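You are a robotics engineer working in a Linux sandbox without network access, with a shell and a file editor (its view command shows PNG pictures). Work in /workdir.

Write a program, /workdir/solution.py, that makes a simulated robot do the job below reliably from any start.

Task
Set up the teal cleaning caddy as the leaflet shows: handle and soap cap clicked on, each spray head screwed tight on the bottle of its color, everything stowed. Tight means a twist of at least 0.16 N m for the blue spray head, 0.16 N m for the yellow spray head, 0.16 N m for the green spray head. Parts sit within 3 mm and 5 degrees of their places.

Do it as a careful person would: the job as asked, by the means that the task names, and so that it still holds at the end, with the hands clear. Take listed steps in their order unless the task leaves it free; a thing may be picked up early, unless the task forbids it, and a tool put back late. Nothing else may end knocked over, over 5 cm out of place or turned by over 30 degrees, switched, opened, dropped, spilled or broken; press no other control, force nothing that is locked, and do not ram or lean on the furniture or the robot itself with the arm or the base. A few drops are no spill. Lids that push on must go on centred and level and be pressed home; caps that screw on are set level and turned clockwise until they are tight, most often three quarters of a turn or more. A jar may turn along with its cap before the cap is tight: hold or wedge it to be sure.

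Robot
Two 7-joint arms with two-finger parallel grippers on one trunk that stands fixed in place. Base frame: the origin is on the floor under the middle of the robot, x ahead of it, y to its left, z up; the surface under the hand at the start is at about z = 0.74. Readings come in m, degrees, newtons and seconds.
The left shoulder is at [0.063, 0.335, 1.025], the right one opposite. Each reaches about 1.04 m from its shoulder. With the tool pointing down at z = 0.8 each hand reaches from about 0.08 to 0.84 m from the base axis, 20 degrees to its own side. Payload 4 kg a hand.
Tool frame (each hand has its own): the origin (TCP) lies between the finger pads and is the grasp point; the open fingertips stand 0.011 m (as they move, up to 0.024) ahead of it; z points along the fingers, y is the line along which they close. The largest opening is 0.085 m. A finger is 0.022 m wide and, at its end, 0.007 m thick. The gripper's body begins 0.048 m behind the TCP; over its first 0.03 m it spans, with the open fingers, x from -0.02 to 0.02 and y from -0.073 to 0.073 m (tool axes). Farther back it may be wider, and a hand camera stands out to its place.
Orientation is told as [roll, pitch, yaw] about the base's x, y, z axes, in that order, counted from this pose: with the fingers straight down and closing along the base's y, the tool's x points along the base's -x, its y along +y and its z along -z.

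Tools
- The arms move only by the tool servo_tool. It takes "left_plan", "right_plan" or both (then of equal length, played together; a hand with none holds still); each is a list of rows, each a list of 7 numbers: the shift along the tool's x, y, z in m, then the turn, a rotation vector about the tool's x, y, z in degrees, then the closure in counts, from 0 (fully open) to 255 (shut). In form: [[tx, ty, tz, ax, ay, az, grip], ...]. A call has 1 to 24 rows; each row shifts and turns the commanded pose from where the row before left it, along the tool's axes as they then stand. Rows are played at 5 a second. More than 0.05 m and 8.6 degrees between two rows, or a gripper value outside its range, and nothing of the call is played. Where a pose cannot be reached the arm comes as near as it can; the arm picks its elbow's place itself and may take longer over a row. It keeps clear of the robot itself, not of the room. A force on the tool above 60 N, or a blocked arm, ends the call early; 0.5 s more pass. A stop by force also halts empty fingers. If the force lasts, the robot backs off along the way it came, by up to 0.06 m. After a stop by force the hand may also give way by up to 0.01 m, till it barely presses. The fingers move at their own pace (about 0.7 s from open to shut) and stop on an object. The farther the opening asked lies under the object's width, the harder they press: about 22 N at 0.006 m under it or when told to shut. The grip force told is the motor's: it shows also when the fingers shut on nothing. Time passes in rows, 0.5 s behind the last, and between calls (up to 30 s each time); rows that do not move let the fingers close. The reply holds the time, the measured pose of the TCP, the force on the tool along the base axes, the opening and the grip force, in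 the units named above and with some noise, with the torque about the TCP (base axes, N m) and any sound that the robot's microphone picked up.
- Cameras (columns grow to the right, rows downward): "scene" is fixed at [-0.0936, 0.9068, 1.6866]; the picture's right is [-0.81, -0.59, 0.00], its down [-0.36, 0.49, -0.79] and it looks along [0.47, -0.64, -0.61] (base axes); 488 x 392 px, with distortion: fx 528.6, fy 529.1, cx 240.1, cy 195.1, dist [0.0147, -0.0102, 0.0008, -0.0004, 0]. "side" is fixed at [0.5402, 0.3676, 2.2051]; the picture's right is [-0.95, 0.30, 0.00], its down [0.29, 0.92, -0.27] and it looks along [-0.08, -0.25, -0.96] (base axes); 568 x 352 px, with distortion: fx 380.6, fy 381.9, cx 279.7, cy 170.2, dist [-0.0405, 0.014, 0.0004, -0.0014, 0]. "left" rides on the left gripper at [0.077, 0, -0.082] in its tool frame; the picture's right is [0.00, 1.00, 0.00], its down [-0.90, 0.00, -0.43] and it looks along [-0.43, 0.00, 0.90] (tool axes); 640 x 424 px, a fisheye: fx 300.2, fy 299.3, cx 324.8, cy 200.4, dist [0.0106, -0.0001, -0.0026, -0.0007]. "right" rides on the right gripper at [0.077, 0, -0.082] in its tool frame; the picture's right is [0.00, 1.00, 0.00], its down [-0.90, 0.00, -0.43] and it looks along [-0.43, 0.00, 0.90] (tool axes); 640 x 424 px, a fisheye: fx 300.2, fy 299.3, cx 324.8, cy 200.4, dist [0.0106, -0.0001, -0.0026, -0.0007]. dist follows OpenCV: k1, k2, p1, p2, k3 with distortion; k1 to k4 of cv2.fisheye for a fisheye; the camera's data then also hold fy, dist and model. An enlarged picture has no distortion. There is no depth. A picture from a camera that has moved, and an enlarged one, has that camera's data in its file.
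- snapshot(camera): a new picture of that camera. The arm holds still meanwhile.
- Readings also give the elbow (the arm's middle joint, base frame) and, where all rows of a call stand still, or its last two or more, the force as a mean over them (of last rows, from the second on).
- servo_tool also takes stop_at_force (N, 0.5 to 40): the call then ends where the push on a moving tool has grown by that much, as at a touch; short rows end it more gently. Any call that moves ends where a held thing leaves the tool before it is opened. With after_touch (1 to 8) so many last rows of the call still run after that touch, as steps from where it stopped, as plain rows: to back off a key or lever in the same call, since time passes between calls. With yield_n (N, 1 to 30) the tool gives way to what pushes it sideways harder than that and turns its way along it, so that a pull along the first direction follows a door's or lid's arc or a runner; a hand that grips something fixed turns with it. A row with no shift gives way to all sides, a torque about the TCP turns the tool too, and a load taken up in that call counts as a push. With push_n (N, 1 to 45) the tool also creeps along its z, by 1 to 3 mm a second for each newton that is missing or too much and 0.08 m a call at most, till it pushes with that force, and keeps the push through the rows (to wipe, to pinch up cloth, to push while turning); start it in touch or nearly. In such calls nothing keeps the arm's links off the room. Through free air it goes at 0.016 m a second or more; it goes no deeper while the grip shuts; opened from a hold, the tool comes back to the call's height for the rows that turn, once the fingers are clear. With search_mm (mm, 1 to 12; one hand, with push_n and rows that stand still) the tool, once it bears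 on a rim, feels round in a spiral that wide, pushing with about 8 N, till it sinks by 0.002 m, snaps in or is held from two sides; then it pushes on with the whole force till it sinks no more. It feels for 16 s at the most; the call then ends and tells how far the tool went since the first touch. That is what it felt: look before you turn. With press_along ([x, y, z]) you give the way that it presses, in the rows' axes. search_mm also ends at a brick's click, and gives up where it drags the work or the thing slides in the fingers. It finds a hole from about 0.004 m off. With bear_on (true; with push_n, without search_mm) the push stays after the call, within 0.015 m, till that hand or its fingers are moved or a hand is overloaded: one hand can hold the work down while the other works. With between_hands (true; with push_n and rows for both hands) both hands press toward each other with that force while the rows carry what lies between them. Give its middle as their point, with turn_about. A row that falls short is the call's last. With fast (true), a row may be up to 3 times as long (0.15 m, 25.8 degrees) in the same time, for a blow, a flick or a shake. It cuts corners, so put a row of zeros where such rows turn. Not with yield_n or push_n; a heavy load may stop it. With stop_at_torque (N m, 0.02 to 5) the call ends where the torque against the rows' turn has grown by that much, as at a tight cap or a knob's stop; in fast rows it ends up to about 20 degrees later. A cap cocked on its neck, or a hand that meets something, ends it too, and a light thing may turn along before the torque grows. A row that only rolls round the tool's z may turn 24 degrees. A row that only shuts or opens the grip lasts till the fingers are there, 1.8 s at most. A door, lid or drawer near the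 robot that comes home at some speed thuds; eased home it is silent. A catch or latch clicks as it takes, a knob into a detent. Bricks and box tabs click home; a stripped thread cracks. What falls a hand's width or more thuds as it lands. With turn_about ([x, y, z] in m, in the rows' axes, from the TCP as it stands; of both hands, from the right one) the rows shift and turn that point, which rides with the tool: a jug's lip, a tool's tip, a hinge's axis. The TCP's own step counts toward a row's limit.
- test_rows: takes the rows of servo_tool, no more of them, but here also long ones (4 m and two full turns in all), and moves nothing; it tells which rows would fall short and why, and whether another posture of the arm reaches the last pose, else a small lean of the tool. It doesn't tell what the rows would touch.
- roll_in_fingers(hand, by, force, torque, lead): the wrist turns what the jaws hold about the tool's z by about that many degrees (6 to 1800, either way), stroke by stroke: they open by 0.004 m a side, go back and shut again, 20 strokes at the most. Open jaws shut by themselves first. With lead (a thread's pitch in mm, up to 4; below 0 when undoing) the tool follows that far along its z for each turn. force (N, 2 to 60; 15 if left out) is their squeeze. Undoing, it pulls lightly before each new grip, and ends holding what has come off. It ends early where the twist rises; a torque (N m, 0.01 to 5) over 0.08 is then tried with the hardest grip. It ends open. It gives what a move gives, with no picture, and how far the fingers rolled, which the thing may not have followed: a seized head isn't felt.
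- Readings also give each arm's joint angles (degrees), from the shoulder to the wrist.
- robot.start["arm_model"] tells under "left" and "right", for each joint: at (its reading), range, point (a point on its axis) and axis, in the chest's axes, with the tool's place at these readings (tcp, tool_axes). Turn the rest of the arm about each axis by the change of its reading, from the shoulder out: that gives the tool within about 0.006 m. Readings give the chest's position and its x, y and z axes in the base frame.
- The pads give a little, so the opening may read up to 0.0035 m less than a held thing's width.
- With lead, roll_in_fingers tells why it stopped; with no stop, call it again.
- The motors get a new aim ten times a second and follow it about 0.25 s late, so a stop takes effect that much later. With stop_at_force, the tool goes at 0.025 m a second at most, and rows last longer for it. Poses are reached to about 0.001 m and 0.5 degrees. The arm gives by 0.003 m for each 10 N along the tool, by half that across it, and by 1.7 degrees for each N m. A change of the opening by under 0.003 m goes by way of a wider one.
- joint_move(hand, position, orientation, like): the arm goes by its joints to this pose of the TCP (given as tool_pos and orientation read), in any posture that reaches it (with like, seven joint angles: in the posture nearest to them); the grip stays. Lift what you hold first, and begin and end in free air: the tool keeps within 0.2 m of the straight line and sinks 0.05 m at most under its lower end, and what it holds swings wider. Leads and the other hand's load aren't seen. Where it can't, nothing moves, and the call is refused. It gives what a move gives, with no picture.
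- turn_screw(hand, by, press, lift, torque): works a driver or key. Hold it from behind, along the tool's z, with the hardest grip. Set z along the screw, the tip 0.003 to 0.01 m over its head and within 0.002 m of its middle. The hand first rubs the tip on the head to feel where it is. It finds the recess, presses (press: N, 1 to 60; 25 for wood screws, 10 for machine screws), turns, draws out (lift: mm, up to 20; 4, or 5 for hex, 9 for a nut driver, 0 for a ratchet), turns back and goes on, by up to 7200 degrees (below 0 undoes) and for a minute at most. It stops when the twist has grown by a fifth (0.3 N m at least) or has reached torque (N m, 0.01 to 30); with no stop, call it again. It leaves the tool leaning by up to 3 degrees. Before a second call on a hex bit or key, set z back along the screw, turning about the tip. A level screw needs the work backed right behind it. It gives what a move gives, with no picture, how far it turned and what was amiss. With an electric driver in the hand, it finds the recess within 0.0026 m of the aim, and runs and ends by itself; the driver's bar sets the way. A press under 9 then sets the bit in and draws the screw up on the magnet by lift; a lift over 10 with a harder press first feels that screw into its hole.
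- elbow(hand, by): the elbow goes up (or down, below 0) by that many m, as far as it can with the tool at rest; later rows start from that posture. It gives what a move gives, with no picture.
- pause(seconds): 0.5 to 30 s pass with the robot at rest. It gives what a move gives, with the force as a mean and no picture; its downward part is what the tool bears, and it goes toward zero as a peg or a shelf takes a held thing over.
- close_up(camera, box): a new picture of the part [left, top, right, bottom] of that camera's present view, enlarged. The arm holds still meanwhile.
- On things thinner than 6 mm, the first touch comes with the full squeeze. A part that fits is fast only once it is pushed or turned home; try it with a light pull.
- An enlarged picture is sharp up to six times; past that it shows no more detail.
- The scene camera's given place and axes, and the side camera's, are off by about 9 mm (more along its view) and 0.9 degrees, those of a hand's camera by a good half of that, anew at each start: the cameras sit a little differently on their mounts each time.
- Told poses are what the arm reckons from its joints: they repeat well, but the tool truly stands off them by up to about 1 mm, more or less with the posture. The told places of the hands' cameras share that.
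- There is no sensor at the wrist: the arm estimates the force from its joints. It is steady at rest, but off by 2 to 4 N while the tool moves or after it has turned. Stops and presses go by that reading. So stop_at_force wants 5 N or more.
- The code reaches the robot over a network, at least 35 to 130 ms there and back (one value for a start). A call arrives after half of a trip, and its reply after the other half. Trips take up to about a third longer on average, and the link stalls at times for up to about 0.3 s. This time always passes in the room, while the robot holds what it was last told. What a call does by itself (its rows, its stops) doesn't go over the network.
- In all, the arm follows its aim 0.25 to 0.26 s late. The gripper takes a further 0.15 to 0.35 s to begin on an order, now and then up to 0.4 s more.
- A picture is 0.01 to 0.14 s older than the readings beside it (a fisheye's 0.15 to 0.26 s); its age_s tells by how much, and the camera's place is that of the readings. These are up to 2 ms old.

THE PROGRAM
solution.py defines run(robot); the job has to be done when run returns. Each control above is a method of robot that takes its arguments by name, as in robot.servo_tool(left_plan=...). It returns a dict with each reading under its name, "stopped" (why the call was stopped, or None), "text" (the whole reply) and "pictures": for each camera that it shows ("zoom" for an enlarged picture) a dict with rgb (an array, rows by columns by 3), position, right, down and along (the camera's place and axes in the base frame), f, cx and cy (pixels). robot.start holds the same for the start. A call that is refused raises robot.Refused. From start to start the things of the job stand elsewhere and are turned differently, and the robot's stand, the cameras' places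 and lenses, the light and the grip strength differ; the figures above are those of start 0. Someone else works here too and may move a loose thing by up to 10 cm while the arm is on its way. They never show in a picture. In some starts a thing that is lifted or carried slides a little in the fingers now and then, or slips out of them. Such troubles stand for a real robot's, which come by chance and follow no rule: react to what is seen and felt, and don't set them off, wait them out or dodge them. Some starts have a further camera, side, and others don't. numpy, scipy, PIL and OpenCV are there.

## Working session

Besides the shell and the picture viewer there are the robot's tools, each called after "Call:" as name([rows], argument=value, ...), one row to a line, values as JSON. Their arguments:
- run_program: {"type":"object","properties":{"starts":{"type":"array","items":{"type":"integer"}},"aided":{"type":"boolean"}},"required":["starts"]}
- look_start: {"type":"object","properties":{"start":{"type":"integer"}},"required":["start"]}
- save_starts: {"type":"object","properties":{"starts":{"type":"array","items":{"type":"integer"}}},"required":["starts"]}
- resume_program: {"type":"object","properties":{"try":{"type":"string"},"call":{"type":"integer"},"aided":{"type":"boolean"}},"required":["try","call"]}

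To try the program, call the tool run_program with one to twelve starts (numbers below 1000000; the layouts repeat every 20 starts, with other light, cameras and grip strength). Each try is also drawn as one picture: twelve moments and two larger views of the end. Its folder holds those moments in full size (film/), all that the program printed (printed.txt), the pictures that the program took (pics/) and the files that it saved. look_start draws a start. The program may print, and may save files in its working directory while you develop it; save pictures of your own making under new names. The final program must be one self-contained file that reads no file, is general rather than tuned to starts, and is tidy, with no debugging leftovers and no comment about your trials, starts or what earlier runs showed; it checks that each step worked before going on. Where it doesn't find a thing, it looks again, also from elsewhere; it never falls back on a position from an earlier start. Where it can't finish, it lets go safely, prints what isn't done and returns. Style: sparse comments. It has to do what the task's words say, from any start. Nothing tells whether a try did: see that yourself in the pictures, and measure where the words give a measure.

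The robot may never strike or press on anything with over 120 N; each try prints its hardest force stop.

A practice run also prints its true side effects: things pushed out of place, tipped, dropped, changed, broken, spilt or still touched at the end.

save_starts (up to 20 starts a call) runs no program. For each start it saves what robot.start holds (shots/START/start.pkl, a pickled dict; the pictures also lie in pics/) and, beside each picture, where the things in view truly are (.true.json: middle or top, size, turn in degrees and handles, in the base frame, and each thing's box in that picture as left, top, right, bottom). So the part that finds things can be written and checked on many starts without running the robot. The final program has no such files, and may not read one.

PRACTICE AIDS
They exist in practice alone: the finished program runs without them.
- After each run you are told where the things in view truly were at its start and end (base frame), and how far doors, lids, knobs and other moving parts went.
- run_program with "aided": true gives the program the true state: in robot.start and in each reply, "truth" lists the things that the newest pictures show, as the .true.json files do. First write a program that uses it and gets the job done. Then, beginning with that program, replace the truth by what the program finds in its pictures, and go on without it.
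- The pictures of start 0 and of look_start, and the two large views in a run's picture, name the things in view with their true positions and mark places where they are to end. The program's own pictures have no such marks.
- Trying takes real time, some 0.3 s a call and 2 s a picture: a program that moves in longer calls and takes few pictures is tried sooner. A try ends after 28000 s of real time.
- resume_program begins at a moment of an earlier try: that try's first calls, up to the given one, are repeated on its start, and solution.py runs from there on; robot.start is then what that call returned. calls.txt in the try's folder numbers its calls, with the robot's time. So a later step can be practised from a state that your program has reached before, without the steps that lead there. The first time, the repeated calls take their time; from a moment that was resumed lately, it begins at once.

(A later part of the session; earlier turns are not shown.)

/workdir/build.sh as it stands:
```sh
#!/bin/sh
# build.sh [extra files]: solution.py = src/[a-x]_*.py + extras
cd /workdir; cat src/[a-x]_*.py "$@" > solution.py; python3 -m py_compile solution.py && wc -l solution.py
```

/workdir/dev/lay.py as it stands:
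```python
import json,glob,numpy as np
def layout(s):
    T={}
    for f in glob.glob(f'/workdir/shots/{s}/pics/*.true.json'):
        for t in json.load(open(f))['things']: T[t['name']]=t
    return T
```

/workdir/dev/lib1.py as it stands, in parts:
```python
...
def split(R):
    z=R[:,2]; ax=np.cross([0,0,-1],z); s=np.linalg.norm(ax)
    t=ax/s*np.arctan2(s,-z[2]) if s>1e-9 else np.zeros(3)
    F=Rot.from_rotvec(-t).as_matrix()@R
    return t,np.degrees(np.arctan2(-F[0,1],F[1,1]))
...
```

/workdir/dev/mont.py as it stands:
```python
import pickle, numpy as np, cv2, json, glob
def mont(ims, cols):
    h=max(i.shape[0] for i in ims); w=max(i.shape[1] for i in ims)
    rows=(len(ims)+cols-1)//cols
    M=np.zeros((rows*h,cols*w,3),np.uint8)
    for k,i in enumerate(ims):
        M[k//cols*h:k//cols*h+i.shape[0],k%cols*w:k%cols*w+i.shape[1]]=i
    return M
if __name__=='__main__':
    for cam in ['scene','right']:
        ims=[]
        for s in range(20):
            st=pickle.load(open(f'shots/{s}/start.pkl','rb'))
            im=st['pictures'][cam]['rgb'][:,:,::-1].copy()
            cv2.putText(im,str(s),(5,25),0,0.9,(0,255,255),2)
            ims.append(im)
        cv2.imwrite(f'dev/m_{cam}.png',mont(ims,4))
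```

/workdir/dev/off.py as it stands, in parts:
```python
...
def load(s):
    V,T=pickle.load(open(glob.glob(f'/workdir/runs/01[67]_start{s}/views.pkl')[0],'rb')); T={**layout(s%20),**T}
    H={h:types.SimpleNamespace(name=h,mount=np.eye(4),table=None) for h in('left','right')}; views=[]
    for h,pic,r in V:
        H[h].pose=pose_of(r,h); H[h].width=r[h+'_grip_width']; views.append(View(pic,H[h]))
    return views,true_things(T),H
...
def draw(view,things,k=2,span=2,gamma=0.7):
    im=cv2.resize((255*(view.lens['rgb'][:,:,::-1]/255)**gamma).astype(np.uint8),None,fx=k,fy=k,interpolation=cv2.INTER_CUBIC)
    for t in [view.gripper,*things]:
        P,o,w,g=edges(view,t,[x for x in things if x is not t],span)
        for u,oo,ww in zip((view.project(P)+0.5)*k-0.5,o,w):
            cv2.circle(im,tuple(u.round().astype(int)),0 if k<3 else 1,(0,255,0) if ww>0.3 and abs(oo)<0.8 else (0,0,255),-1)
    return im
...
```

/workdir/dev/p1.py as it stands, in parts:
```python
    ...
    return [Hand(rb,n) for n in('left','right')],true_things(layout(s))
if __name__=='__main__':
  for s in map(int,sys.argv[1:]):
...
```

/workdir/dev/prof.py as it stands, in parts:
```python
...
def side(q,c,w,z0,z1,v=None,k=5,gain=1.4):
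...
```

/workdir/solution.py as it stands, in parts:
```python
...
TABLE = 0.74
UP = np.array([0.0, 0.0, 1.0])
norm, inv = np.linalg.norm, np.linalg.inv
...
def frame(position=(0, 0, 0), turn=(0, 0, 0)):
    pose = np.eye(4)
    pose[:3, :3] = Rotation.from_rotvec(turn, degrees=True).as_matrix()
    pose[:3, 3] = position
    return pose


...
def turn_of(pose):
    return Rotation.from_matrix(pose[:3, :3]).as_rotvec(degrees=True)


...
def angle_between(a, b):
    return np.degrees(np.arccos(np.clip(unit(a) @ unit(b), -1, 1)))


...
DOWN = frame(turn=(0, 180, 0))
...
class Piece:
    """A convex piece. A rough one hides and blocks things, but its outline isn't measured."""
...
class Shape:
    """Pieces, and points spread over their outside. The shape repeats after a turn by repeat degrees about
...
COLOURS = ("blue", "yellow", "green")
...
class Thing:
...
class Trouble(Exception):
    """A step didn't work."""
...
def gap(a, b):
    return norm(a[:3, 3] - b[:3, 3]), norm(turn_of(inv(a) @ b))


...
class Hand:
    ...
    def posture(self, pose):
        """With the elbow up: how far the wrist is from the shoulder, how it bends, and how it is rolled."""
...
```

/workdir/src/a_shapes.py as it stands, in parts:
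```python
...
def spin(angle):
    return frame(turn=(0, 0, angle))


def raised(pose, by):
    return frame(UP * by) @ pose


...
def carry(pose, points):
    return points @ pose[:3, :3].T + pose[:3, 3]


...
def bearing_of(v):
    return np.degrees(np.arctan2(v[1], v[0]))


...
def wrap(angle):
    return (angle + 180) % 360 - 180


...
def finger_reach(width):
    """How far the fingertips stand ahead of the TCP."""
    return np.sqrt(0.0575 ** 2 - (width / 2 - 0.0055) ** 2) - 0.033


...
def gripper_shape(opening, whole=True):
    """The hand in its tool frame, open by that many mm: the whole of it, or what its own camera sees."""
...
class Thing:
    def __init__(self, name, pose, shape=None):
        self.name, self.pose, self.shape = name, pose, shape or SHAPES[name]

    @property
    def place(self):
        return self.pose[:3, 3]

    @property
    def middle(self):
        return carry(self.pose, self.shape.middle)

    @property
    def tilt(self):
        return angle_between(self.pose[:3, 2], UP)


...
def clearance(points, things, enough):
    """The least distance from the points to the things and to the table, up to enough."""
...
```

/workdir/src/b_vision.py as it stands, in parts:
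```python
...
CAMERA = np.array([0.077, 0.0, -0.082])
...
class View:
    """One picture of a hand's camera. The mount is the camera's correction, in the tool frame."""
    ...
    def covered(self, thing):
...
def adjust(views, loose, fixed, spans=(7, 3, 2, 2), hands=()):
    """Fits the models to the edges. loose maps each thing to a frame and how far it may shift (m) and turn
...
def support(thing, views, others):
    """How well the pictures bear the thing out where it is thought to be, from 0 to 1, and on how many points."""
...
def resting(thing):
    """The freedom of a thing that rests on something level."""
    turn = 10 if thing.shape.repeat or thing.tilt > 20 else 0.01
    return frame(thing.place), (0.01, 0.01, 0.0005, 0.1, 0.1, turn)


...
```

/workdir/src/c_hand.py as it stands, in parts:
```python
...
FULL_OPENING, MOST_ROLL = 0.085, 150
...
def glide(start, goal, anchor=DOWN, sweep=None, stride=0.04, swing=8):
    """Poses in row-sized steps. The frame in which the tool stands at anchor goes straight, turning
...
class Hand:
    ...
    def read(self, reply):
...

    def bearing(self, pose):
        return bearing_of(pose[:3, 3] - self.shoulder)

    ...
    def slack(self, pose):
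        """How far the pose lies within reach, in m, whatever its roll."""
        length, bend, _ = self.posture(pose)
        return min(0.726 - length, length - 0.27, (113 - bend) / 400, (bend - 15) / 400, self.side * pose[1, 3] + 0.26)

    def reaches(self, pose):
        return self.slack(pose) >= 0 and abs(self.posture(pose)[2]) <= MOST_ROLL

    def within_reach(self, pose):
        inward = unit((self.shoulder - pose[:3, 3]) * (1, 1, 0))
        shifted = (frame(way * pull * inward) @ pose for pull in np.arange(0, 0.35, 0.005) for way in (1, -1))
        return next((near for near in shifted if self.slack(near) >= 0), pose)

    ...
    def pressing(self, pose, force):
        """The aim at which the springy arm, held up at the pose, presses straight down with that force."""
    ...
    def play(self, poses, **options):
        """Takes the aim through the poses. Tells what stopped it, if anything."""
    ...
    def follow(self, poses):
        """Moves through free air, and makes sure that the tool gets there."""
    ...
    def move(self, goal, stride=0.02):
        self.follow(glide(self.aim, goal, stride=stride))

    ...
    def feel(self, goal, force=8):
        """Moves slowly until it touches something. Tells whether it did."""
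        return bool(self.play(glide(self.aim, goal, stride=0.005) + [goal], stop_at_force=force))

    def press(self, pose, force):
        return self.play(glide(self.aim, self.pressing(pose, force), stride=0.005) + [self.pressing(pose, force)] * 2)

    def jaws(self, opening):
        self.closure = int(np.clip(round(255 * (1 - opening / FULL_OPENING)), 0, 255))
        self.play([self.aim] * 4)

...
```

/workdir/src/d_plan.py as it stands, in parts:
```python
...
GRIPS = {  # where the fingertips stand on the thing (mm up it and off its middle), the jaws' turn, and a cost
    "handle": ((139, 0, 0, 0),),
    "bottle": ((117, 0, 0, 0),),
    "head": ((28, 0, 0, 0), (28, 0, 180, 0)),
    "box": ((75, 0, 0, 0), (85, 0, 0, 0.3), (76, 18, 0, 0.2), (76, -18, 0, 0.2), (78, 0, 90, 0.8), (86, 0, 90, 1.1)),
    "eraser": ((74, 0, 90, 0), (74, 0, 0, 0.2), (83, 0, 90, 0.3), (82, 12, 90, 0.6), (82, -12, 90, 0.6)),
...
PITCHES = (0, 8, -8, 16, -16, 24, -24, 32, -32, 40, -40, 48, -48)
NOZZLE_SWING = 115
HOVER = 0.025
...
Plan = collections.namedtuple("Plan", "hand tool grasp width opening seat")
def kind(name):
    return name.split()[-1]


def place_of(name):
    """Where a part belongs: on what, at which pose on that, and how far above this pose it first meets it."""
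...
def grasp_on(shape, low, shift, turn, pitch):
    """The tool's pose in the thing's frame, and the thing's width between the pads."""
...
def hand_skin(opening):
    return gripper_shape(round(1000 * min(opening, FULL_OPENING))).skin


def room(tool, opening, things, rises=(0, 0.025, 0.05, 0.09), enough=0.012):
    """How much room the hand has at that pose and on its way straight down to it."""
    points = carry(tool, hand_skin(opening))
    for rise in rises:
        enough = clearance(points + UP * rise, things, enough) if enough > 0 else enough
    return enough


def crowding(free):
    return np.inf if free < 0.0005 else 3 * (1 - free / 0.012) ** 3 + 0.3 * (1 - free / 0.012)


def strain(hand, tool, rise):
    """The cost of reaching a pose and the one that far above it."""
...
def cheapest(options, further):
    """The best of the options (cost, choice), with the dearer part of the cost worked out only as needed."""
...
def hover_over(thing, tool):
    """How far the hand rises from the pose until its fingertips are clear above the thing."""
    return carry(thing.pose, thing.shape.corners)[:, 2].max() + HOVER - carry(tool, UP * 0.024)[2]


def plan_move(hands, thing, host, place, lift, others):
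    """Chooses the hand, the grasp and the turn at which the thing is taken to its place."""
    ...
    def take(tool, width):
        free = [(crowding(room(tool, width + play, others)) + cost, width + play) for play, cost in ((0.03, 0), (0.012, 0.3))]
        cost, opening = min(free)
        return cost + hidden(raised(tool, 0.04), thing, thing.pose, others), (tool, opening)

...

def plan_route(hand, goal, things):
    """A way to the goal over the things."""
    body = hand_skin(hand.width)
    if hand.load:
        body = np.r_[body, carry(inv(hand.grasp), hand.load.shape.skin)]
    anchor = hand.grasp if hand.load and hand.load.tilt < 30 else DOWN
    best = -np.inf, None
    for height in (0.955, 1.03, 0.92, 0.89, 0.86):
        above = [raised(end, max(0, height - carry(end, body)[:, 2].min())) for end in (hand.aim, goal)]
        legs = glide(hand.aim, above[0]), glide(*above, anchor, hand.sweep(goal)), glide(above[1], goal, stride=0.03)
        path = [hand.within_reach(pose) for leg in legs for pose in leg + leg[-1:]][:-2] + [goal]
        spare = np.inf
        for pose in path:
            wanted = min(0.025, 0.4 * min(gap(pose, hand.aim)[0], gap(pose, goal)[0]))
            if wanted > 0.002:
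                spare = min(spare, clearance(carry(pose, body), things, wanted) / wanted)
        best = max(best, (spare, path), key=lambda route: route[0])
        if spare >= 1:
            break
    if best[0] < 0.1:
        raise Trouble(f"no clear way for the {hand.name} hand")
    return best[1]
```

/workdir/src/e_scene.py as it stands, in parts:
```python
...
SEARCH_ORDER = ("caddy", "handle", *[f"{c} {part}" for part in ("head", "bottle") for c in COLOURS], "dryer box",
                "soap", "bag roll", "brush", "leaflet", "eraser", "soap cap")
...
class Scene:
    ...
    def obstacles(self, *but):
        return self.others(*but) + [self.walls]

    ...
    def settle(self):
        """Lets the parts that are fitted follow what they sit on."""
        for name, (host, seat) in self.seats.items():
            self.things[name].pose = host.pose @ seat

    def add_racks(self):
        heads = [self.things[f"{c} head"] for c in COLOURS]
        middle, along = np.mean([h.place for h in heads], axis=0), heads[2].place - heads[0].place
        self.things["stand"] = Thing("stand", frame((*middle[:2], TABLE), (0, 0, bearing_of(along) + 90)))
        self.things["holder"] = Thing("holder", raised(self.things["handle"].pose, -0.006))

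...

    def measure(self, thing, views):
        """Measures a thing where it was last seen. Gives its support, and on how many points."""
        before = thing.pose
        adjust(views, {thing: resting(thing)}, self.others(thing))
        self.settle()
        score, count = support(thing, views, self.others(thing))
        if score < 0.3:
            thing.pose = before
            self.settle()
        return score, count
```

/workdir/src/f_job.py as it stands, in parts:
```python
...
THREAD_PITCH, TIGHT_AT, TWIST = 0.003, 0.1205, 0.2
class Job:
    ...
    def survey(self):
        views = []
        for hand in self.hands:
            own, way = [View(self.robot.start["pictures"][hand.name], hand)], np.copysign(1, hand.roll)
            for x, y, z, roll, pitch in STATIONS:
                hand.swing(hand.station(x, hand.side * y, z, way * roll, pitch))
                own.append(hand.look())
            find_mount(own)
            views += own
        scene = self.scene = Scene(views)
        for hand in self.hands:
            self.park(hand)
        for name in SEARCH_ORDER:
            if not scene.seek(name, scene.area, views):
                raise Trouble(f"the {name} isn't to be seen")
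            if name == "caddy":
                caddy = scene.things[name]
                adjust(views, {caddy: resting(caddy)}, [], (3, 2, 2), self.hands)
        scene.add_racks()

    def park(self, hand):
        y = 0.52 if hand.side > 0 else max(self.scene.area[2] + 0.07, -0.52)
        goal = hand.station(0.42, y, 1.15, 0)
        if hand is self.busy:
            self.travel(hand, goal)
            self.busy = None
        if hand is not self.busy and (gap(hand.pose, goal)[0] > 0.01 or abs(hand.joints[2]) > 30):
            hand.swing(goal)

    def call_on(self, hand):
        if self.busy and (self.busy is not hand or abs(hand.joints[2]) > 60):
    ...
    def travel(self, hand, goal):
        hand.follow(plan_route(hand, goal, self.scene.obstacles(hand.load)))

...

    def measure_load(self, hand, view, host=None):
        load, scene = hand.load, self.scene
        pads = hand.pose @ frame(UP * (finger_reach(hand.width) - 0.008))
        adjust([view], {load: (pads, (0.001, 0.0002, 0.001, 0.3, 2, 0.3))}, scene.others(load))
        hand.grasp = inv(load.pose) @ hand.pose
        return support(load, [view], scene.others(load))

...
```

```bash
cd /workdir && cat > src/z_debug.py <<'E'


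# ======== development only ========
import pickle, time, traceback, base64
LOG = open('log.txt', 'w')
np.set_printoptions(suppress=True, linewidth=200, precision=1)
TRUE={'caddy':'cleaning caddy','leaflet':'leaflet','handle':'caddy handle','dryer box':'dryer sheet box','soap':'soap bottle','bag roll':'trash bag roll','eraser':'eraser pad','brush':'scrub brush','soap cap':'soap cap','stand':'drying stand','holder':'slotted holder'}
for _c in COLOURS: TRUE[_c+' head']=_c+' spray head'; TRUE[_c+' bottle']=_c+' spray bottle'
class Spy:
    def __init__(s, robot, n=0):
        s.r, s.start, s.Refused, s.n, s.t, s.last = robot, robot.start, robot.Refused, n, 0, robot.start
        s.truth = {t['name']: t for t in robot.start.get('truth', [])}; s.looks = []
    def __getattr__(s, name):
        def call(**kw):
            try: rep = getattr(s.r, name)(**kw)
            except s.Refused as e:
                log('REFUSED', name, str(e)[:200]); raise
            s.n += 1; s.t = rep.get('time_s', s.t)
            if 'left_tool_pos' in rep: s.last = rep
            if name == 'snapshot': s.now = {t['name']: t for t in rep.get('truth', [])}; s.truth.update(s.now)
            if rep.get('stopped'): log('  stopped:', str(rep['stopped'])[:170])
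            if rep.get('heard'): log('  heard:', rep['heard'])
            return rep
        return call
SPY = JOB = None
def log(*a): print('%4d %5.0f' % (SPY.n, SPY.t), *a, file=LOG, flush=True)
def err(thing):
    t = getattr(SPY, 'now', SPY.truth).get(TRUE.get(thing.name))
    if not t: return ''
    rp = thing.shape.repeat
    return 'err %s yaw %.1f tilt %.1f/%s' % (1000 * (thing.middle - t['centre']), (bearing_of(thing.pose[:, 0]) - t['yaw'] + rp / 2) % rp - rp / 2 if rp else 0, thing.tilt, t['tilt'])
def show(a):
    if isinstance(a, (Thing, Hand)): return a.name
    if isinstance(a, (float, np.floating)): return '%.4g' % a
    if isinstance(a, np.ndarray): return str(1000 * a[:3, 3]) if a.shape == (4, 4) else '~'
    if isinstance(a, Plan): return '%s pitch %.0f w %.0f open %.0f roll %.0f' % (a.hand.name, angle_between(a.tool[:3, 2], -UP), 1000 * a.width, 1000 * a.opening, a.hand.posture(a.tool)[2])
    if isinstance(a, tuple) and len(a) < 4: return '(' + ' '.join(map(show, a)) + ')'
    return str(a) if isinstance(a, (str, int, bool, np.bool_, np.integer, type(None))) else '~'
def trace(owner, name, before=False, extra=None, args=True):
    d = owner if isinstance(owner, dict) else owner.__dict__
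    if name not in d: return
    f = d[name]
    def g(*a, **k):
        words = ' '.join(w for w in map(show, a) if w != '~') if args else ''
        if before: log(name.upper(), words)
        was = {id(x): x.pose.copy() for x in a if isinstance(x, Thing)}
        if isinstance(a[-1], Hand) or len(a) > 1 and isinstance(a[1], Hand): was['grasp'] = a[1].grasp.copy()
        r = f(*a, **k)
        if not before: log(' ', name, words, '->', show(r), extra(a, was) if extra else '')
        return r
    owner.__setitem__(name, g) if isinstance(owner, dict) else setattr(owner, name, g)
def moved(a, was):
    t = a[1]; d = inv(was[id(t)]) @ t.pose
    return 'by %s %.1f %s' % (1000 * (t.place - was[id(t)][:3, 3]), turn_of(d)[2], err(t))
def slid(a, was):
    h = a[1]; d = inv(h.grasp) @ was['grasp']
    return '%s base %s turn %s %s' % (h.load.name, 1000 * (inv(h.grasp)[:3, 3] - inv(was['grasp'])[:3, 3]), turn_of(d), err(h.load)) if h.load else ''
def state(h): return 'lag %s w %.1f F %s' % (1000 * (h.pose[:3, 3] - h.aim[:3, 3]), 1000 * h.width, np.array(SPY.last[h.name + '_contact_force']))
def dump():
    sc = JOB.scene
    return dict(n=SPY.n, hands=[{k: (v.name if isinstance(v, Thing) else v) for k, v in h.__dict__.items() if k != 'robot'} for h in JOB.hands],
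                job={k: (v.name if isinstance(v, Hand) else v) for k, v in JOB.__dict__.items() if k not in ('robot', 'scene', 'hands', 'views')},
                things=sc and {k: t.pose.copy() for k, t in sc.things.items()}, seats=sc and {k: (h.name, s) for k, (h, s) in sc.seats.items()},
                table=sc and sc.table.shape.corners, truth=getattr(SPY, 'now', SPY.truth))
_look = Hand.look
def look(h):
    v = _look(h); SPY.looks.append(dict(dump(), hand=h.name, lens={k: x for k, x in v.lens.items() if k != 'rgb'})); return v
Hand.look = look
STEPS = []
for _n in ('fit', 'tighten'):
    if _n in Job.__dict__:
        def _w(self, *a, _f=Job.__dict__[_n], _n=_n):
            STEPS.append(((_n, *map(show, a)), dump())); pickle.dump((STEPS, SPY.looks), open('state.pkl', 'wb')); return _f(self, *a)
        setattr(Job, _n, _w)
for _n in ('fit', 'tighten', 'park', 'recover', 'look_for', 'set_aside', 'check', 'release'): trace(Job, _n, True)
trace(Job, 'measure_load', extra=slid); trace(Scene, 'measure', extra=moved)
trace(Scene, 'seek', extra=lambda a, w: err(a[0].things[a[1]]) if a[1] in a[0].things else '')
trace(globals(), 'search'); trace(globals(), 'plan_move'); trace(globals(), 'plan_turning')
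for _n in ('feel', 'press', 'jaws'): trace(Hand, _n, extra=lambda a, w: state(a[0]))
trace(Job, 'stroke', extra=lambda a, w: state(a[1]))
trace(Job, 'travel', extra=lambda a, w: str(np.array(a[1].joints).round()))
_init = Trouble.__init__
def _trouble(s, *a): log('TROUBLE', *a); Exception.__init__(s, *a)
Trouble.__init__ = _trouble
RESUME = globals().get('RESUME')
def restore(st, robot):
    job = Job.__new__(Job); job.robot = robot; job.hands = []
    slab = Thing('table', frame(UP * TABLE), Shape(Piece('any', 1000 * st['table'], True), spacing=0.03))
    ft = globals()['find_table']; globals()['find_table'] = lambda v: slab
    sc = job.scene = Scene([]); globals()['find_table'] = ft
    sc.things = {k: Thing(k, p) for k, p in st['things'].items()}; sc.seats = {k: (sc.things[h], s) for k, (h, s) in st['seats'].items()}
    for d in st['hands']:
        h = Hand.__new__(Hand); h.__dict__.update(d); h.robot = robot; h.load = h.load and sc.things[h.load]; job.hands.append(h)
    job.__dict__.update(st['job']); job.busy = next((h for h in job.hands if h.name == job.busy), None)
    return job
_jinit = Job.__init__
def _ji(self, robot):
    global JOB
    JOB = self
    if RESUME:
        self.__dict__.update(restore(pickle.loads(base64.b64decode(RESUME)), robot).__dict__); self.survey = lambda: None
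    else: _jinit(self, robot)
Job.__init__ = _ji
_dump = dump
def dump():
    d = _dump(); d['job'].pop('survey', None); return d
_run = run
def run(robot):
    global SPY
    SPY = Spy(robot, pickle.loads(base64.b64decode(RESUME))['n'] if RESUME else 0); t0 = time.process_time()
    try: _run(SPY)
    except Exception: log('CRASH', traceback.format_exc()); print('CRASH')
    log('END cpu %.0f' % (time.process_time() - t0)); pickle.dump((STEPS, SPY.looks), open('state.pkl', 'wb'))
E
cat > dev/resume.py <<'E'
"""resume.py RUN 'step words' [extra files]: builds solution.py that goes on from that step; prints the call"""
import sys,pickle,base64,os
steps,_=pickle.load(open(f'/workdir/runs/{sys.argv[1]}/state.pkl','rb'))
st=[s for k,s in steps if ' '.join(k).startswith(sys.argv[2])][0]
open('/workdir/dev/_r.py','w').write('\nRESUME=%r\n'%base64.b64encode(pickle.dumps(st)))
os.system('sh /workdir/build.sh dev/_r.py src/z_debug.py '+' '.join(sys.argv[3:])); print('call',st['n'])
E
cat > dev/x1.py <<'E'
PARTS=PARTS[:5]
E
sh build.sh src/z_debug.py dev/x1.py
```

```text
1315 solution.py
```

Call:
run_program(starts=[2], aided=true)

```text
start 2: the program ran to its end; ended at 99 s after 41 calls; force stops 0; side effects: kit handle is still touched; picture: runs/019_start2/film.png
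truly, at the start (base frame, m): cleaning caddy middle [0.511, -0.035, 0.77], turned -90.0 degrees; blue spray bottle middle [0.33, 0.271, 0.808], turned 7.0 degrees; yellow spray bottle middle [0.767, 0.262, 0.808], turned 96.0 degrees; green spray bottle middle [0.464, 0.182, 0.808], turned -6.0 degrees; dryer sheet box middle [0.552, -0.235, 0.79], turned -82.0 degrees; eraser pad middle [0.389, -0.074, 0.787], turned -171.0 degrees; soap bottle middle [0.352, 0.077, 0.791], turned -145.0 degrees; trash bag roll middle [0.648, -0.482, 0.787], turned -64.0 degrees; scrub brush middle [0.642, -0.159, 0.789], turned 141.0 degrees; caddy handle middle [0.648, -0.384, 0.826], turned 18.0 degrees; blue spray head middle [0.415, 0.299, 0.84], turned -90.0 degrees; yellow spray head middle [0.5, 0.299, 0.84], turned -90.0 degrees; green spray head middle [0.585, 0.3, 0.84], turned -90.0 degrees; soap cap middle [0.347, -0.164, 0.75], turned 115.0 degrees; drying stand middle [0.5, 0.286, 0.8], turned -90.0 degrees
truly, at the end (base frame, m): cleaning caddy middle [0.509, -0.048, 0.77], turned -90.0 degrees; blue spray bottle middle [0.33, 0.271, 0.808], turned 7.0 degrees; yellow spray bottle middle [0.767, 0.262, 0.808], turned 96.0 degrees; green spray bottle middle [0.464, 0.182, 0.808], turned -6.0 degrees; dryer sheet box middle [0.552, -0.235, 0.79], turned -82.0 degrees; eraser pad middle [0.389, -0.074, 0.787], turned -171.0 degrees; soap bottle middle [0.352, 0.077, 0.791], turned -145.0 degrees; trash bag roll middle [0.648, -0.482, 0.787], turned -64.0 degrees; scrub brush middle [0.642, -0.159, 0.789], turned 141.0 degrees; caddy handle middle [0.509, -0.051, 0.853], turned 90.0 degrees; blue spray head middle [0.415, 0.299, 0.84], turned -90.0 degrees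; yellow spray head middle [0.5, 0.299, 0.84], turned -90.0 degrees; green spray head middle [0.585, 0.3, 0.84], turned -90.0 degrees; soap cap middle [0.347, -0.164, 0.75], turned 115.0 degrees; leaflet middle [0.785, -0.035, 0.873], turned -90.0 degrees; drying stand middle [0.5, 0.286, 0.8], turned -90.0 degrees
Not done: the handle didn't go home
```

```bash
cd /workdir; cut -c1-200 runs/019_start2/log.txt | grep -v '  search'; ls runs/019_start2/pics/*.png | tail -6
```

```text
  12    24 PARK left
  13    27 PARK right
  14    29   seek caddy -> True err [ 0.1 -0.5 -0.2] yaw 0.0 tilt 0.0/0
  14    29   seek handle -> True err [-0.2  0.2  0.4] yaw -0.2 tilt 0.0/1
  14    29   seek blue head -> True err [ 0.  -0.4  0.2] yaw 0.1 tilt 0.0/0
  14    29   seek yellow head -> True err [0.1 0.3 0.2] yaw 0.3 tilt 0.0/0
  14    29   seek green head -> True err [ 0.1 -0.1  0.3] yaw 0.0 tilt 0.0/0
  14    29   seek blue bottle -> True err [-0.3  0.2  0.2] yaw 0.0 tilt 0.0/0
  14    29   seek yellow bottle -> True err [0.9 0.5 0.1] yaw 0.0 tilt 0.0/0
  14    29   seek green bottle -> True err [-0.2  0.5  0.3] yaw 0.0 tilt 0.0/0
  14    29   seek dryer box -> True err [ 0.8  0.1 -0.2] yaw 0.5 tilt 0.0/0
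  14    29   seek soap -> True err [ 0.3 -0.5  0.1] yaw 0.0 tilt 0.0/0
  14    29   seek bag roll -> True err [-0.1  0.3  0.5] yaw 0.0 tilt 0.0/0
  14    29   seek brush -> True err [ 0.8 -0.   0. ] yaw 0.0 tilt 0.0/0
  14    29   seek leaflet -> True 
  14    29   seek eraser -> True err [-0.2  0.1  0.5] yaw -0.7 tilt 0.0/0
  14    29   seek soap cap -> True err [ 0.3  0.1 -0. ] yaw 0.0 tilt 0.0/0
  14    29 FIT handle
  14    29   plan_move handle caddy (caddy [0. 0. 4.] 0.056) 0.04 -> (0.1516 right pitch 0 w 14 open 44 roll 23) 
  16    64   travel right [ 647.8 -383.9  955.9] -> None [-6. 42. -0. 60.  0. 77. 23.]
  17    66   jaws right 0.044 -> None lag [ 0.4 -0.4  0.3] w 44.5 F [ 2.4 -0.8 -0.6]
  18    66   measure handle -> (0.5691 196) by [ 0.6 -1.2 -0. ] 0.1 err [ 0.4 -1.1  0.3] yaw -0.0 tilt 0.0/1
  20    70   feel right [ 648.4 -385.1  909.3] 10 -> False lag [ 0.7 -0.4 -0.4] w 44.5 F [ 2.   0.3 -0.5]
  22    71   measure handle -> (0.4876 213) by [-0.4 -0.  -0.1] 0.3 err [-0.  -1.1  0.3] yaw 0.2 tilt 0.0/1
  23    74   jaws right 0 -> None lag [ 0.6 -0.1 -0.2] w 14.0 F [ 1.6  1.5 -0.1]
  27    78   measure_load right -> (0.454 213) handle base [ 2.1 -0.2  0.2] turn [ 0.1  0.9 -0.1] err [ 1.3  0.1 -0.9] yaw -0.1 tilt 0.9/1
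  29    84   travel right [511.3 -33.7 988.2] -> None [ 25.  36. -17.  69.  11.  77.  49.]
  30    84   measure_load right -> (0.4925 81) handle base [-0.   0.   0.2] turn [-0.   0.   0.1] err [0.4 1.2 0. ] yaw 0.3 tilt 0.1/1
  30    84   measure caddy -> (0.572 257) by [-0.8 -0.2 -0.1] -0.2 err [-0.6 -0.3 -0.4] yaw -0.1 tilt 0.0/0
  33    89   feel right [510.5 -33.9 969.2] -> False lag [ 0.4 -0.8  0.2] w 14.0 F [ 0.3 -0.6  0.4]
  35    90   measure_load right -> (0.4945 81) handle base [-0.3  0.   0.1] turn [-0.  -0.1  0. ] err [-0.1  0.6 -0.6] yaw -0.3 tilt 0.2/1
  35    90   measure caddy -> (0.576 231) by [ 0.1 -0.2 -0.1] -0.0 err [-0.5 -0.5 -0.5] yaw -0.1 tilt 0.0/0
  37    94   stopped: stopped in row 7 (right hand): the force on the tool changed by as much as was asked; the commanded pose now lies on the row's line, as far along as the tool got
  37    94   feel right [510.7 -34.  904.3] -> True lag [0. 0. 0.] w 14.0 F [ 0.3  0.6 -2.1]
  38    95   press right [510.7 -34.  947.8] 12 -> None lag [0.3 0.1 3.6] w 14.0 F [0.8 1.8 0.5]
  39    96   press right [510.7 -34.  945.5] 22 -> None lag [-0.1  0.7  3.7] w 14.0 F [1.  2.3 2.6]
  40    98   press right [510.7 -34.  938.5] 35 -> None lag [ 0.2  1.2 11.2] w 14.0 F [-0.6  3.1 13. ]
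  41    99 TROUBLE the handle didn't go home
  41    99 END cpu 57
runs/019_start2/pics/015_right.png
runs/019_start2/pics/022_right.png
runs/019_start2/pics/027_right.png
runs/019_start2/pics/033_right.png
runs/019_start2/pics/037_right.png
runs/019_start2/pics/043_right.png
```

```bash
cd /workdir && cat > dev/rv.py <<'E'
"""replay of looks: R=Run('019_start2'); v,T,st=R.look(i)"""
from off import *
import os,json
class Run:
    def __init__(s,name):
        s.dir=f'/workdir/runs/{name}'; s.steps,s.looks=pickle.load(open(s.dir+'/state.pkl','rb'))
        s.files=sorted(f for f in glob.glob(s.dir+'/pics/*.png') if not os.path.basename(f).startswith('000') and ('left' in f or 'right' in f))[-len(s.looks):]
    def index(s,n): return [l['n'] for l in s.looks].index(n)
    def look(s,i):
        st=s.looks[i]; h=types.SimpleNamespace(**[h for h in st['hands'] if h['name']==st['hand']][0])
        v=View(dict(st['lens'],rgb=cv2.imread(s.files[i])[:,:,::-1].copy()),h)
        if st['table'] is not None: v.off_table=~v.covered(Thing('table',frame(UP*TABLE),Shape(Piece('any',1000*st['table'],True),spacing=0.03)))
        return v,{k:Thing(k,p.copy()) for k,p in (st['things'] or {}).items()},st
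if __name__=='__main__':
    R=Run(sys.argv[1]); k=float(os.environ.get('K',1)); ims=[]
    for n in sys.argv[2:]:
        v,T,st=R.look(R.index(int(n))); im=draw(v,list(T.values()) if not os.environ.get('RAW') else [],k=2)
        if os.environ.get('BOX'): a,b,c,d=[2*int(x) for x in os.environ['BOX'].split(',')]; im=im[b:d,a:c]
        im=cv2.resize(im,None,fx=k/2,fy=k/2,interpolation=cv2.INTER_AREA) if k!=2 else im.copy()
        cv2.putText(im,n,(3,14),0,0.5,(0,255,255),1); ims.append(im)
    cv2.imwrite('/workdir/dev/t.png',mont(ims,int(os.environ.get('COLS',2))))
E
cd dev && K=2 BOX=190,0,460,424 COLS=3 python3 rv.py 019_start2 22 27 35
```

```text
(no output)
```

View /workdir/dev/t.png

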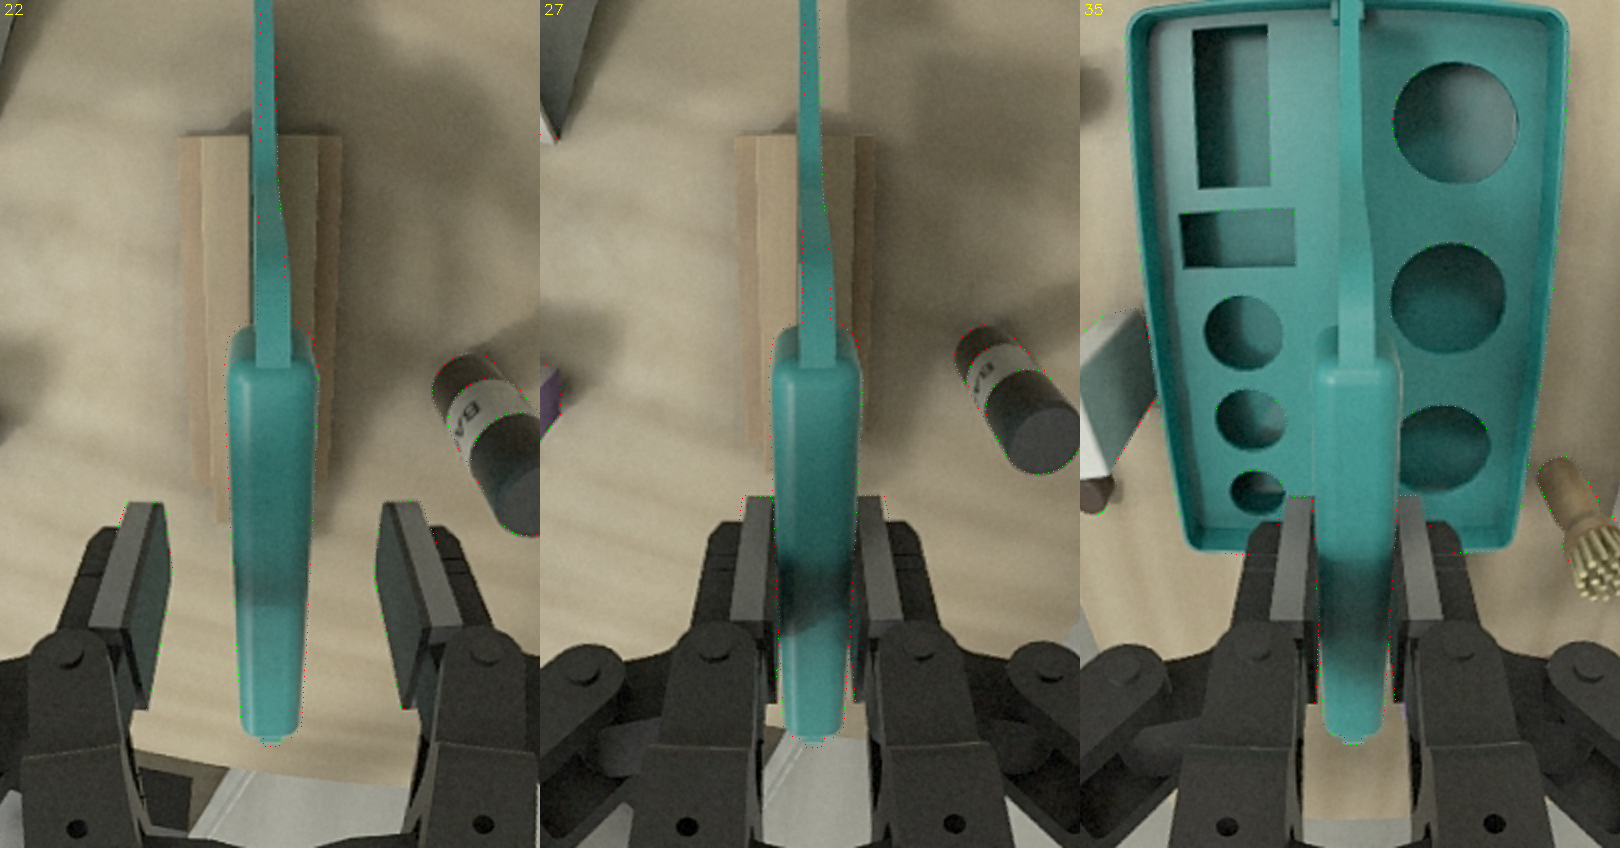

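```bash
cd /workdir
python3 - <<'E'
s=open('src/d_plan.py').read()
s=s.replace('''def plan_route(''','''def nozzle_turn(head, bottle):
    """How far the nozzle points away from outward, anticlockwise."""
    return wrap(bearing_of((inv(bottle.pose) @ head.pose)[:, 0]) + 90)


def plan_turning(hands, head, bottle, others):
    """Chooses the grasp that lets the head swing widest about its bottle. Gives it with the swing's ends."""
    now, body = nozzle_turn(head, bottle), head.shape.skin[head.shape.skin[:, 2] > -0.015]
    beside = [thing for thing in others if thing is not bottle]

    def swing(hand, grasp, clear):
        ends = []
        for step in (-5, 5):
            end = now
            while abs(end + step) <= max(NOZZLE_SWING, abs(end)):
                pose = head.pose @ spin(end + step - now)
                if not (hand.reaches(raised(pose @ grasp, 0.005)) and clear(pose)):
                    break
                end += step
            ends.append(end)
        return 60 / (ends[1] - ends[0] + 1) * 4 + max(ends[0], -ends[1], 0) / 20, ends

    def complete(choice):
        hand, grasp, width, least = choice
        points = np.r_[body, carry(grasp, hand_skin(width))] - 0.006 * UP
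        cost, ends = swing(hand, grasp, lambda pose: clearance(carry(pose, points), beside, 0.003) >= 0.003)
        tool = head.pose @ grasp
        return cost - least + crowding(room(tool, width + 0.016, others)), (Plan(hand, tool, grasp, width, width + 0.016, None), ends)

    options = []
    for hand, (*grip, _), pitch in itertools.product(hands, GRIPS["head"], PITCHES):
        grasp, width = grasp_on(head.shape, *grip, pitch)
        tool = head.pose @ grasp
        if np.isfinite(strain(hand, tool, hover_over(head, tool))):
            least = swing(hand, grasp, lambda pose: True)[0]
            options.append((least + abs(pitch) / 30 + 2 * max(0, -hand.side * tool[1, 3]), (hand, grasp, width, least)))
    return cheapest(options, complete)


def viewpoints(hand, target, distances):
    """Poses within reach from which the hand's camera faces the target."""
    for away, height, bearing in itertools.product(distances, (1.12, 1.2), range(0, 360, 20)):
        eye = np.r_[(target - away * spin(bearing)[:3, 0])[:2], height]
        lean = frame(turn=(0, 22 - angle_between(target - eye, -UP), 0))
        tool = frame(eye, (0, 0, bearing)) @ lean @ DOWN @ frame(-CAMERA)
        if hand.reaches(tool) and hand.slack(tool) > 0.005:
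            yield tool


def plan_route(''')
open('src/d_plan.py','w').write(s)

s=open('src/e_scene.py').read()
a=s.index('    def measure(self')
s=s[:a]+'''    def shift(self, thing, pose):
        thing.pose = pose
        if thing.name in self.seats:
            host = self.seats[thing.name][0]
            self.seats[thing.name] = host, inv(host.pose) @ pose
        self.settle()

    def measure(self, thing, views):
        """Measures a thing where it was last seen. Gives its support, and on how many points."""
        twin, others = Thing(thing.name, thing.pose), self.others(thing)
        adjust(views, {twin: resting(twin)}, others)
        score, count = support(twin, views, others)
        if score > 0.3:
            self.shift(thing, twin.pose)
        return score, count
'''
open('src/e_scene.py','w').write(s)

s=open('src/f_job.py').read()
a=s.index('    def measure_load(')
s=s[:a]+'''    def measure_load(self, hand, view):
        load, others = hand.load, self.scene.others(hand.load)
        if view.hand is not hand:
            others.append(hand.body)
        pads = hand.pose @ frame(UP * (finger_reach(hand.width) - 0.008))
        adjust([view], {load: (pads, (0.001, 0.0002, 0.001, 0.3, 2, 0.3))}, others)
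        hand.grasp = inv(load.pose) @ hand.pose
        return support(load, [view], others)

    def post_watcher(self, hand):
        """Sends the other hand to where it sees the load from the side."""
        watcher, target = self.hands[hand is self.hands[0]], hand.load.middle
        things = self.scene.obstacles() + [hand.body]

        def fit_for(tool):
            apart = tool[:3, 3] - hand.pose[:3, 3]
            return norm(apart[:2]) > 0.25 and watcher.side * apart[1] > 0.15 and room(tool, FULL_OPENING, things, (0,), 0.05) >= 0.05

        def sideways(tool):
            sight = target - carry(tool, CAMERA)
            return abs(sight @ hand.pose[:3, 1]) / norm(sight) ** 1.5

        tools = sorted(viewpoints(watcher, target, (0.35, 0.42, 0.5)), key=sideways, reverse=True)
        tool = next(filter(fit_for, tools), None)
        if tool is not None:
            watcher.follow(plan_route(watcher, tool, things))
            return watcher

    def look_across(self, watcher, hand):
        """A view by the watcher, brought into line with what the working hand knows of the caddy."""
        view, caddy = self.look(watcher), self.scene.things["caddy"]
        twin = Thing(caddy.name, caddy.pose)
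        adjust([view], {twin: resting(twin)}, self.scene.others(caddy) + [hand.body])
        view.tool = caddy.pose @ inv(twin.pose) @ view.tool
        return view

    def release(self, hand):
        load, hand.load, hand.grasp = hand.load, None, DOWN
        hand.jaws(hand.width + 0.007)
        hand.move(raised(hand.aim, hover_over(load, hand.aim)))

    def put(self, hand, host, seat, entry):
        thing, scene, watcher = hand.load, self.scene, None
        stops = [UP * (entry + HOVER), UP * (entry + 0.006)]
        if kind(thing.name) == "head":
            stops = [(0.006, 0, entry + 0.012), UP * 0.016]
        for i, stop in enumerate(stops):
            goal = hand.within_reach(host.pose @ seat @ frame(stop) @ hand.grasp)
            if i == 0:
                self.travel(hand, goal)
                if thing.name == "handle":
                    watcher = self.post_watcher(hand)
            elif hand.feel(goal):
                raise Trouble(f"the {thing.name} met something")
            else:
                hand.follow([goal])
            view = self.look(hand)
            scene.measure(scene.things["caddy"], [view])
            if host.name != "caddy":
                scene.measure(host, [view])
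            self.measure_load(hand, view)
            if watcher:
                self.measure_load(hand, self.look_across(watcher, hand))
            hand.move(host.pose @ seat @ frame(stop) @ hand.grasp)
        if watcher:
            self.park(watcher)
        goal = host.pose @ seat @ hand.grasp
        hand.sounds = ""
        hand.feel(raised(goal, -0.003))
        if thing.name in ("handle", "soap cap"):
            for force in (12, 22, 35):
                if "snap" not in hand.sounds and hand.pose[2, 3] - goal[2, 3] < 0.01:
                    hand.press(raised(goal, hand.pose[2, 3] - goal[2, 3]), force)
        short = hand.pose[2, 3] - goal[2, 3]
        hand.play(glide(hand.aim, raised(goal, short), stride=0.005))
        if short > 0.003:
            raise Trouble(f"the {thing.name} didn't go home")
        self.release(hand)
        scene.seats[thing.name] = host, seat if thing.shape.repeat else place_of(thing.name).seat
        scene.settle()
        view = self.look(hand)
        scene.measure(scene.things["caddy"], [view])
        scene.measure(thing, [view])

    def fit(self, name):
        scene, place = self.scene, place_of(name)
        thing, host = scene.things[name], scene.things[place.host]
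        lift = {"head": 0.108, "handle": 0.04}.get(kind(name), 0.02)
        _, plan = plan_move(self.hands, thing, host, place, lift, scene.obstacles(thing))
        if not plan:
            raise Trouble(f"no way to take the {name} to its place")
        self.take(thing, plan)
        hand = plan.hand
        hand.move(raised(hand.aim, lift))
        self.measure_load(hand, self.look(hand))
        self.put(hand, host, plan.seat, place.entry)

    def stroke(self, hand, axis, start, end, force):
        """Turns the head clockwise about the axis, bearing down on it. Tells whether the twist stopped it."""
        def tool(turn):
            return raised(axis, THREAD_PITCH * (turn - start) / 360) @ spin(turn) @ hand.grasp

        hand.press(tool(start), force)
        turns = np.linspace(start, end, int((start - end) / (8 if force < 20 else 5)) + 2)
        return hand.play([hand.pressing(tool(turn), force) for turn in turns], stop_at_torque=TWIST)

    def tighten(self, name):
        scene = self.scene
        head, bottle = scene.things[name], scene.things[place_of(name).host]
        _, found = plan_turning(self.hands, head, bottle, scene.obstacles(head))
        if not found:
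            raise Trouble(f"no way to turn the {name}")
        plan, (low, high) = found
        self.take(head, plan)
        hand, stops = plan.hand, 0
        outward = bottle.pose @ spin(-90)
        well = scene.things["caddy"].pose @ place_of(bottle.name).seat @ spin(-90)

        def level(pose, rise=0.0):
            return raised(pose, head.place[2] - pose[2, 3] + rise)

        def turn_to(end, axis):
            start = nozzle_turn(head, bottle)
            turns = np.linspace(start, end, int(abs(end - start) / 8) + 2)
            hand.play(glide(hand.aim, axis @ spin(start) @ hand.grasp, stride=0.007))
            hand.play([axis @ spin(turn) @ hand.grasp for turn in [start, *turns, end]])

        axis = level(outward)
        top = head.place[2]
        for count in range(20):
            if count == 0:
                turn_to(high, axis)
            elif nozzle_turn(head, bottle) - low < min(40, (high - low) / 2):
                axis = level(well)
                turn_to(high, raised(axis, 0.004))
            depth = top - axis[2, 3]
            stopped = self.stroke(hand, axis, nozzle_turn(head, bottle), low, 12 if depth < 0.003 else 34)
            axis = level(axis)
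            print(name, count, (top - head.place[2]) * 1000, nozzle_turn(head, bottle), stopped and stopped[:60], file=LOG)
            stops += bool(stopped)
            if stops == 2:
                break
        axis = level(well)
        turn_to(np.clip(0, low, high), raised(axis, 0.004))
        hand.play(glide(hand.aim, raised(hand.aim, -0.004), stride=0.002))
        scene.shift(bottle, well @ spin(90))
        scene.seats[name] = bottle, frame(UP * TIGHT_AT) @ spin(np.clip(0, low, high) - 90)
        self.release(hand)
        scene.settle()
        view = self.look(hand)
        scene.measure(scene.things["caddy"], [view])
        scene.measure(head, [view])

    def run(self):
        self.survey()
        for name in PARTS:
            self.fit(name)
            if kind(name) == "head":
                self.tighten(name)
        self.park(self.busy)


def run(robot):
    try:
        Job(robot).run()
    except Trouble as trouble:
        print(f"Not done: {trouble}")
'''
s=s.replace('''        if hand is self.busy:
            self.travel(hand, goal)
            self.busy = None
        if hand is not self.busy and (gap(hand.pose, goal)[0] > 0.01 or abs(hand.joints[2]) > 30):
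            hand.swing(goal)
''','''        self.travel(hand, goal)
        if abs(hand.joints[2]) > 30:
            hand.swing(goal)
        if hand is self.busy:
            self.busy = None
''')
s=s.replace('''        for hand in self.hands:
            self.park(hand)
        for name in SEARCH_ORDER:''','''        for name in SEARCH_ORDER:''')
s=s.replace('''        scene.add_racks()
''','''        scene.add_racks()
        for hand in self.hands:
            self.park(hand)
''')
open('src/f_job.py','w').write(s)
s=open('src/c_hand.py').read()
s=s.replace('''    def bearing(self, pose):''','''    @property
    def body(self):
        return Thing("hand", self.pose, gripper_shape(round(self.width * 1000)))

    def bearing(self, pose):''')
open('src/c_hand.py','w').write(s)
E
sh build.sh src/z_debug.py
```

```text
1467 solution.py
```

Call:
run_program(starts=[2], aided=true)

```text
start 2: the program ran to its end; ended at 249 s after 133 calls; force stops 0; side effects: none; picture: runs/020_start2/film.png
truly, at the start (base frame, m): cleaning caddy middle [0.511, -0.035, 0.77], turned -90.0 degrees; blue spray bottle middle [0.33, 0.271, 0.808], turned 7.0 degrees; yellow spray bottle middle [0.767, 0.262, 0.808], turned 96.0 degrees; green spray bottle middle [0.464, 0.182, 0.808], turned -6.0 degrees; dryer sheet box middle [0.552, -0.235, 0.79], turned -82.0 degrees; eraser pad middle [0.389, -0.074, 0.787], turned -171.0 degrees; soap bottle middle [0.352, 0.077, 0.791], turned -145.0 degrees; trash bag roll middle [0.648, -0.482, 0.787], turned -64.0 degrees; scrub brush middle [0.642, -0.159, 0.789], turned 141.0 degrees; caddy handle middle [0.648, -0.384, 0.826], turned 18.0 degrees; blue spray head middle [0.415, 0.299, 0.84], turned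 -90.0 degrees; yellow spray head middle [0.5, 0.299, 0.84], turned -90.0 degrees; green spray head middle [0.585, 0.3, 0.84], turned -90.0 degrees; soap cap middle [0.347, -0.164, 0.75], turned 115.0 degrees; drying stand middle [0.5, 0.286, 0.8], turned -90.0 degrees
truly, at the end (base frame, m): cleaning caddy middle [0.51, -0.035, 0.77], turned -90.0 degrees; blue spray bottle middle [0.557, 0.046, 0.812], turned 21.0 degrees; yellow spray bottle middle [0.557, -0.036, 0.812], turned 96.0 degrees; green spray bottle middle [0.558, -0.117, 0.812], turned -36.0 degrees; dryer sheet box middle [0.552, -0.235, 0.79], turned -82.0 degrees; eraser pad middle [0.389, -0.074, 0.787], turned -171.0 degrees; soap bottle middle [0.352, 0.077, 0.791], turned -145.0 degrees; trash bag roll middle [0.648, -0.482, 0.787], turned -64.0 degrees; scrub brush middle [0.642, -0.159, 0.789], turned 141.0 degrees; caddy handle middle [0.51, -0.035, 0.825], turned 90.0 degrees; blue spray head middle [0.415, 0.299, 0.84], turned -90.0 degrees; yellow spray head middle [0.5, 0.299, 0.84], turned -90.0 degrees; green spray head middle [0.585, 0.3, 0.84], turned -90.0 degrees; soap cap middle [0.347, -0.164, 0.75], turned 115.0 degrees; drying stand middle [0.5, 0.286, 0.8], turned -90.0 degrees
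Not done: the blue head isn't where it was
```

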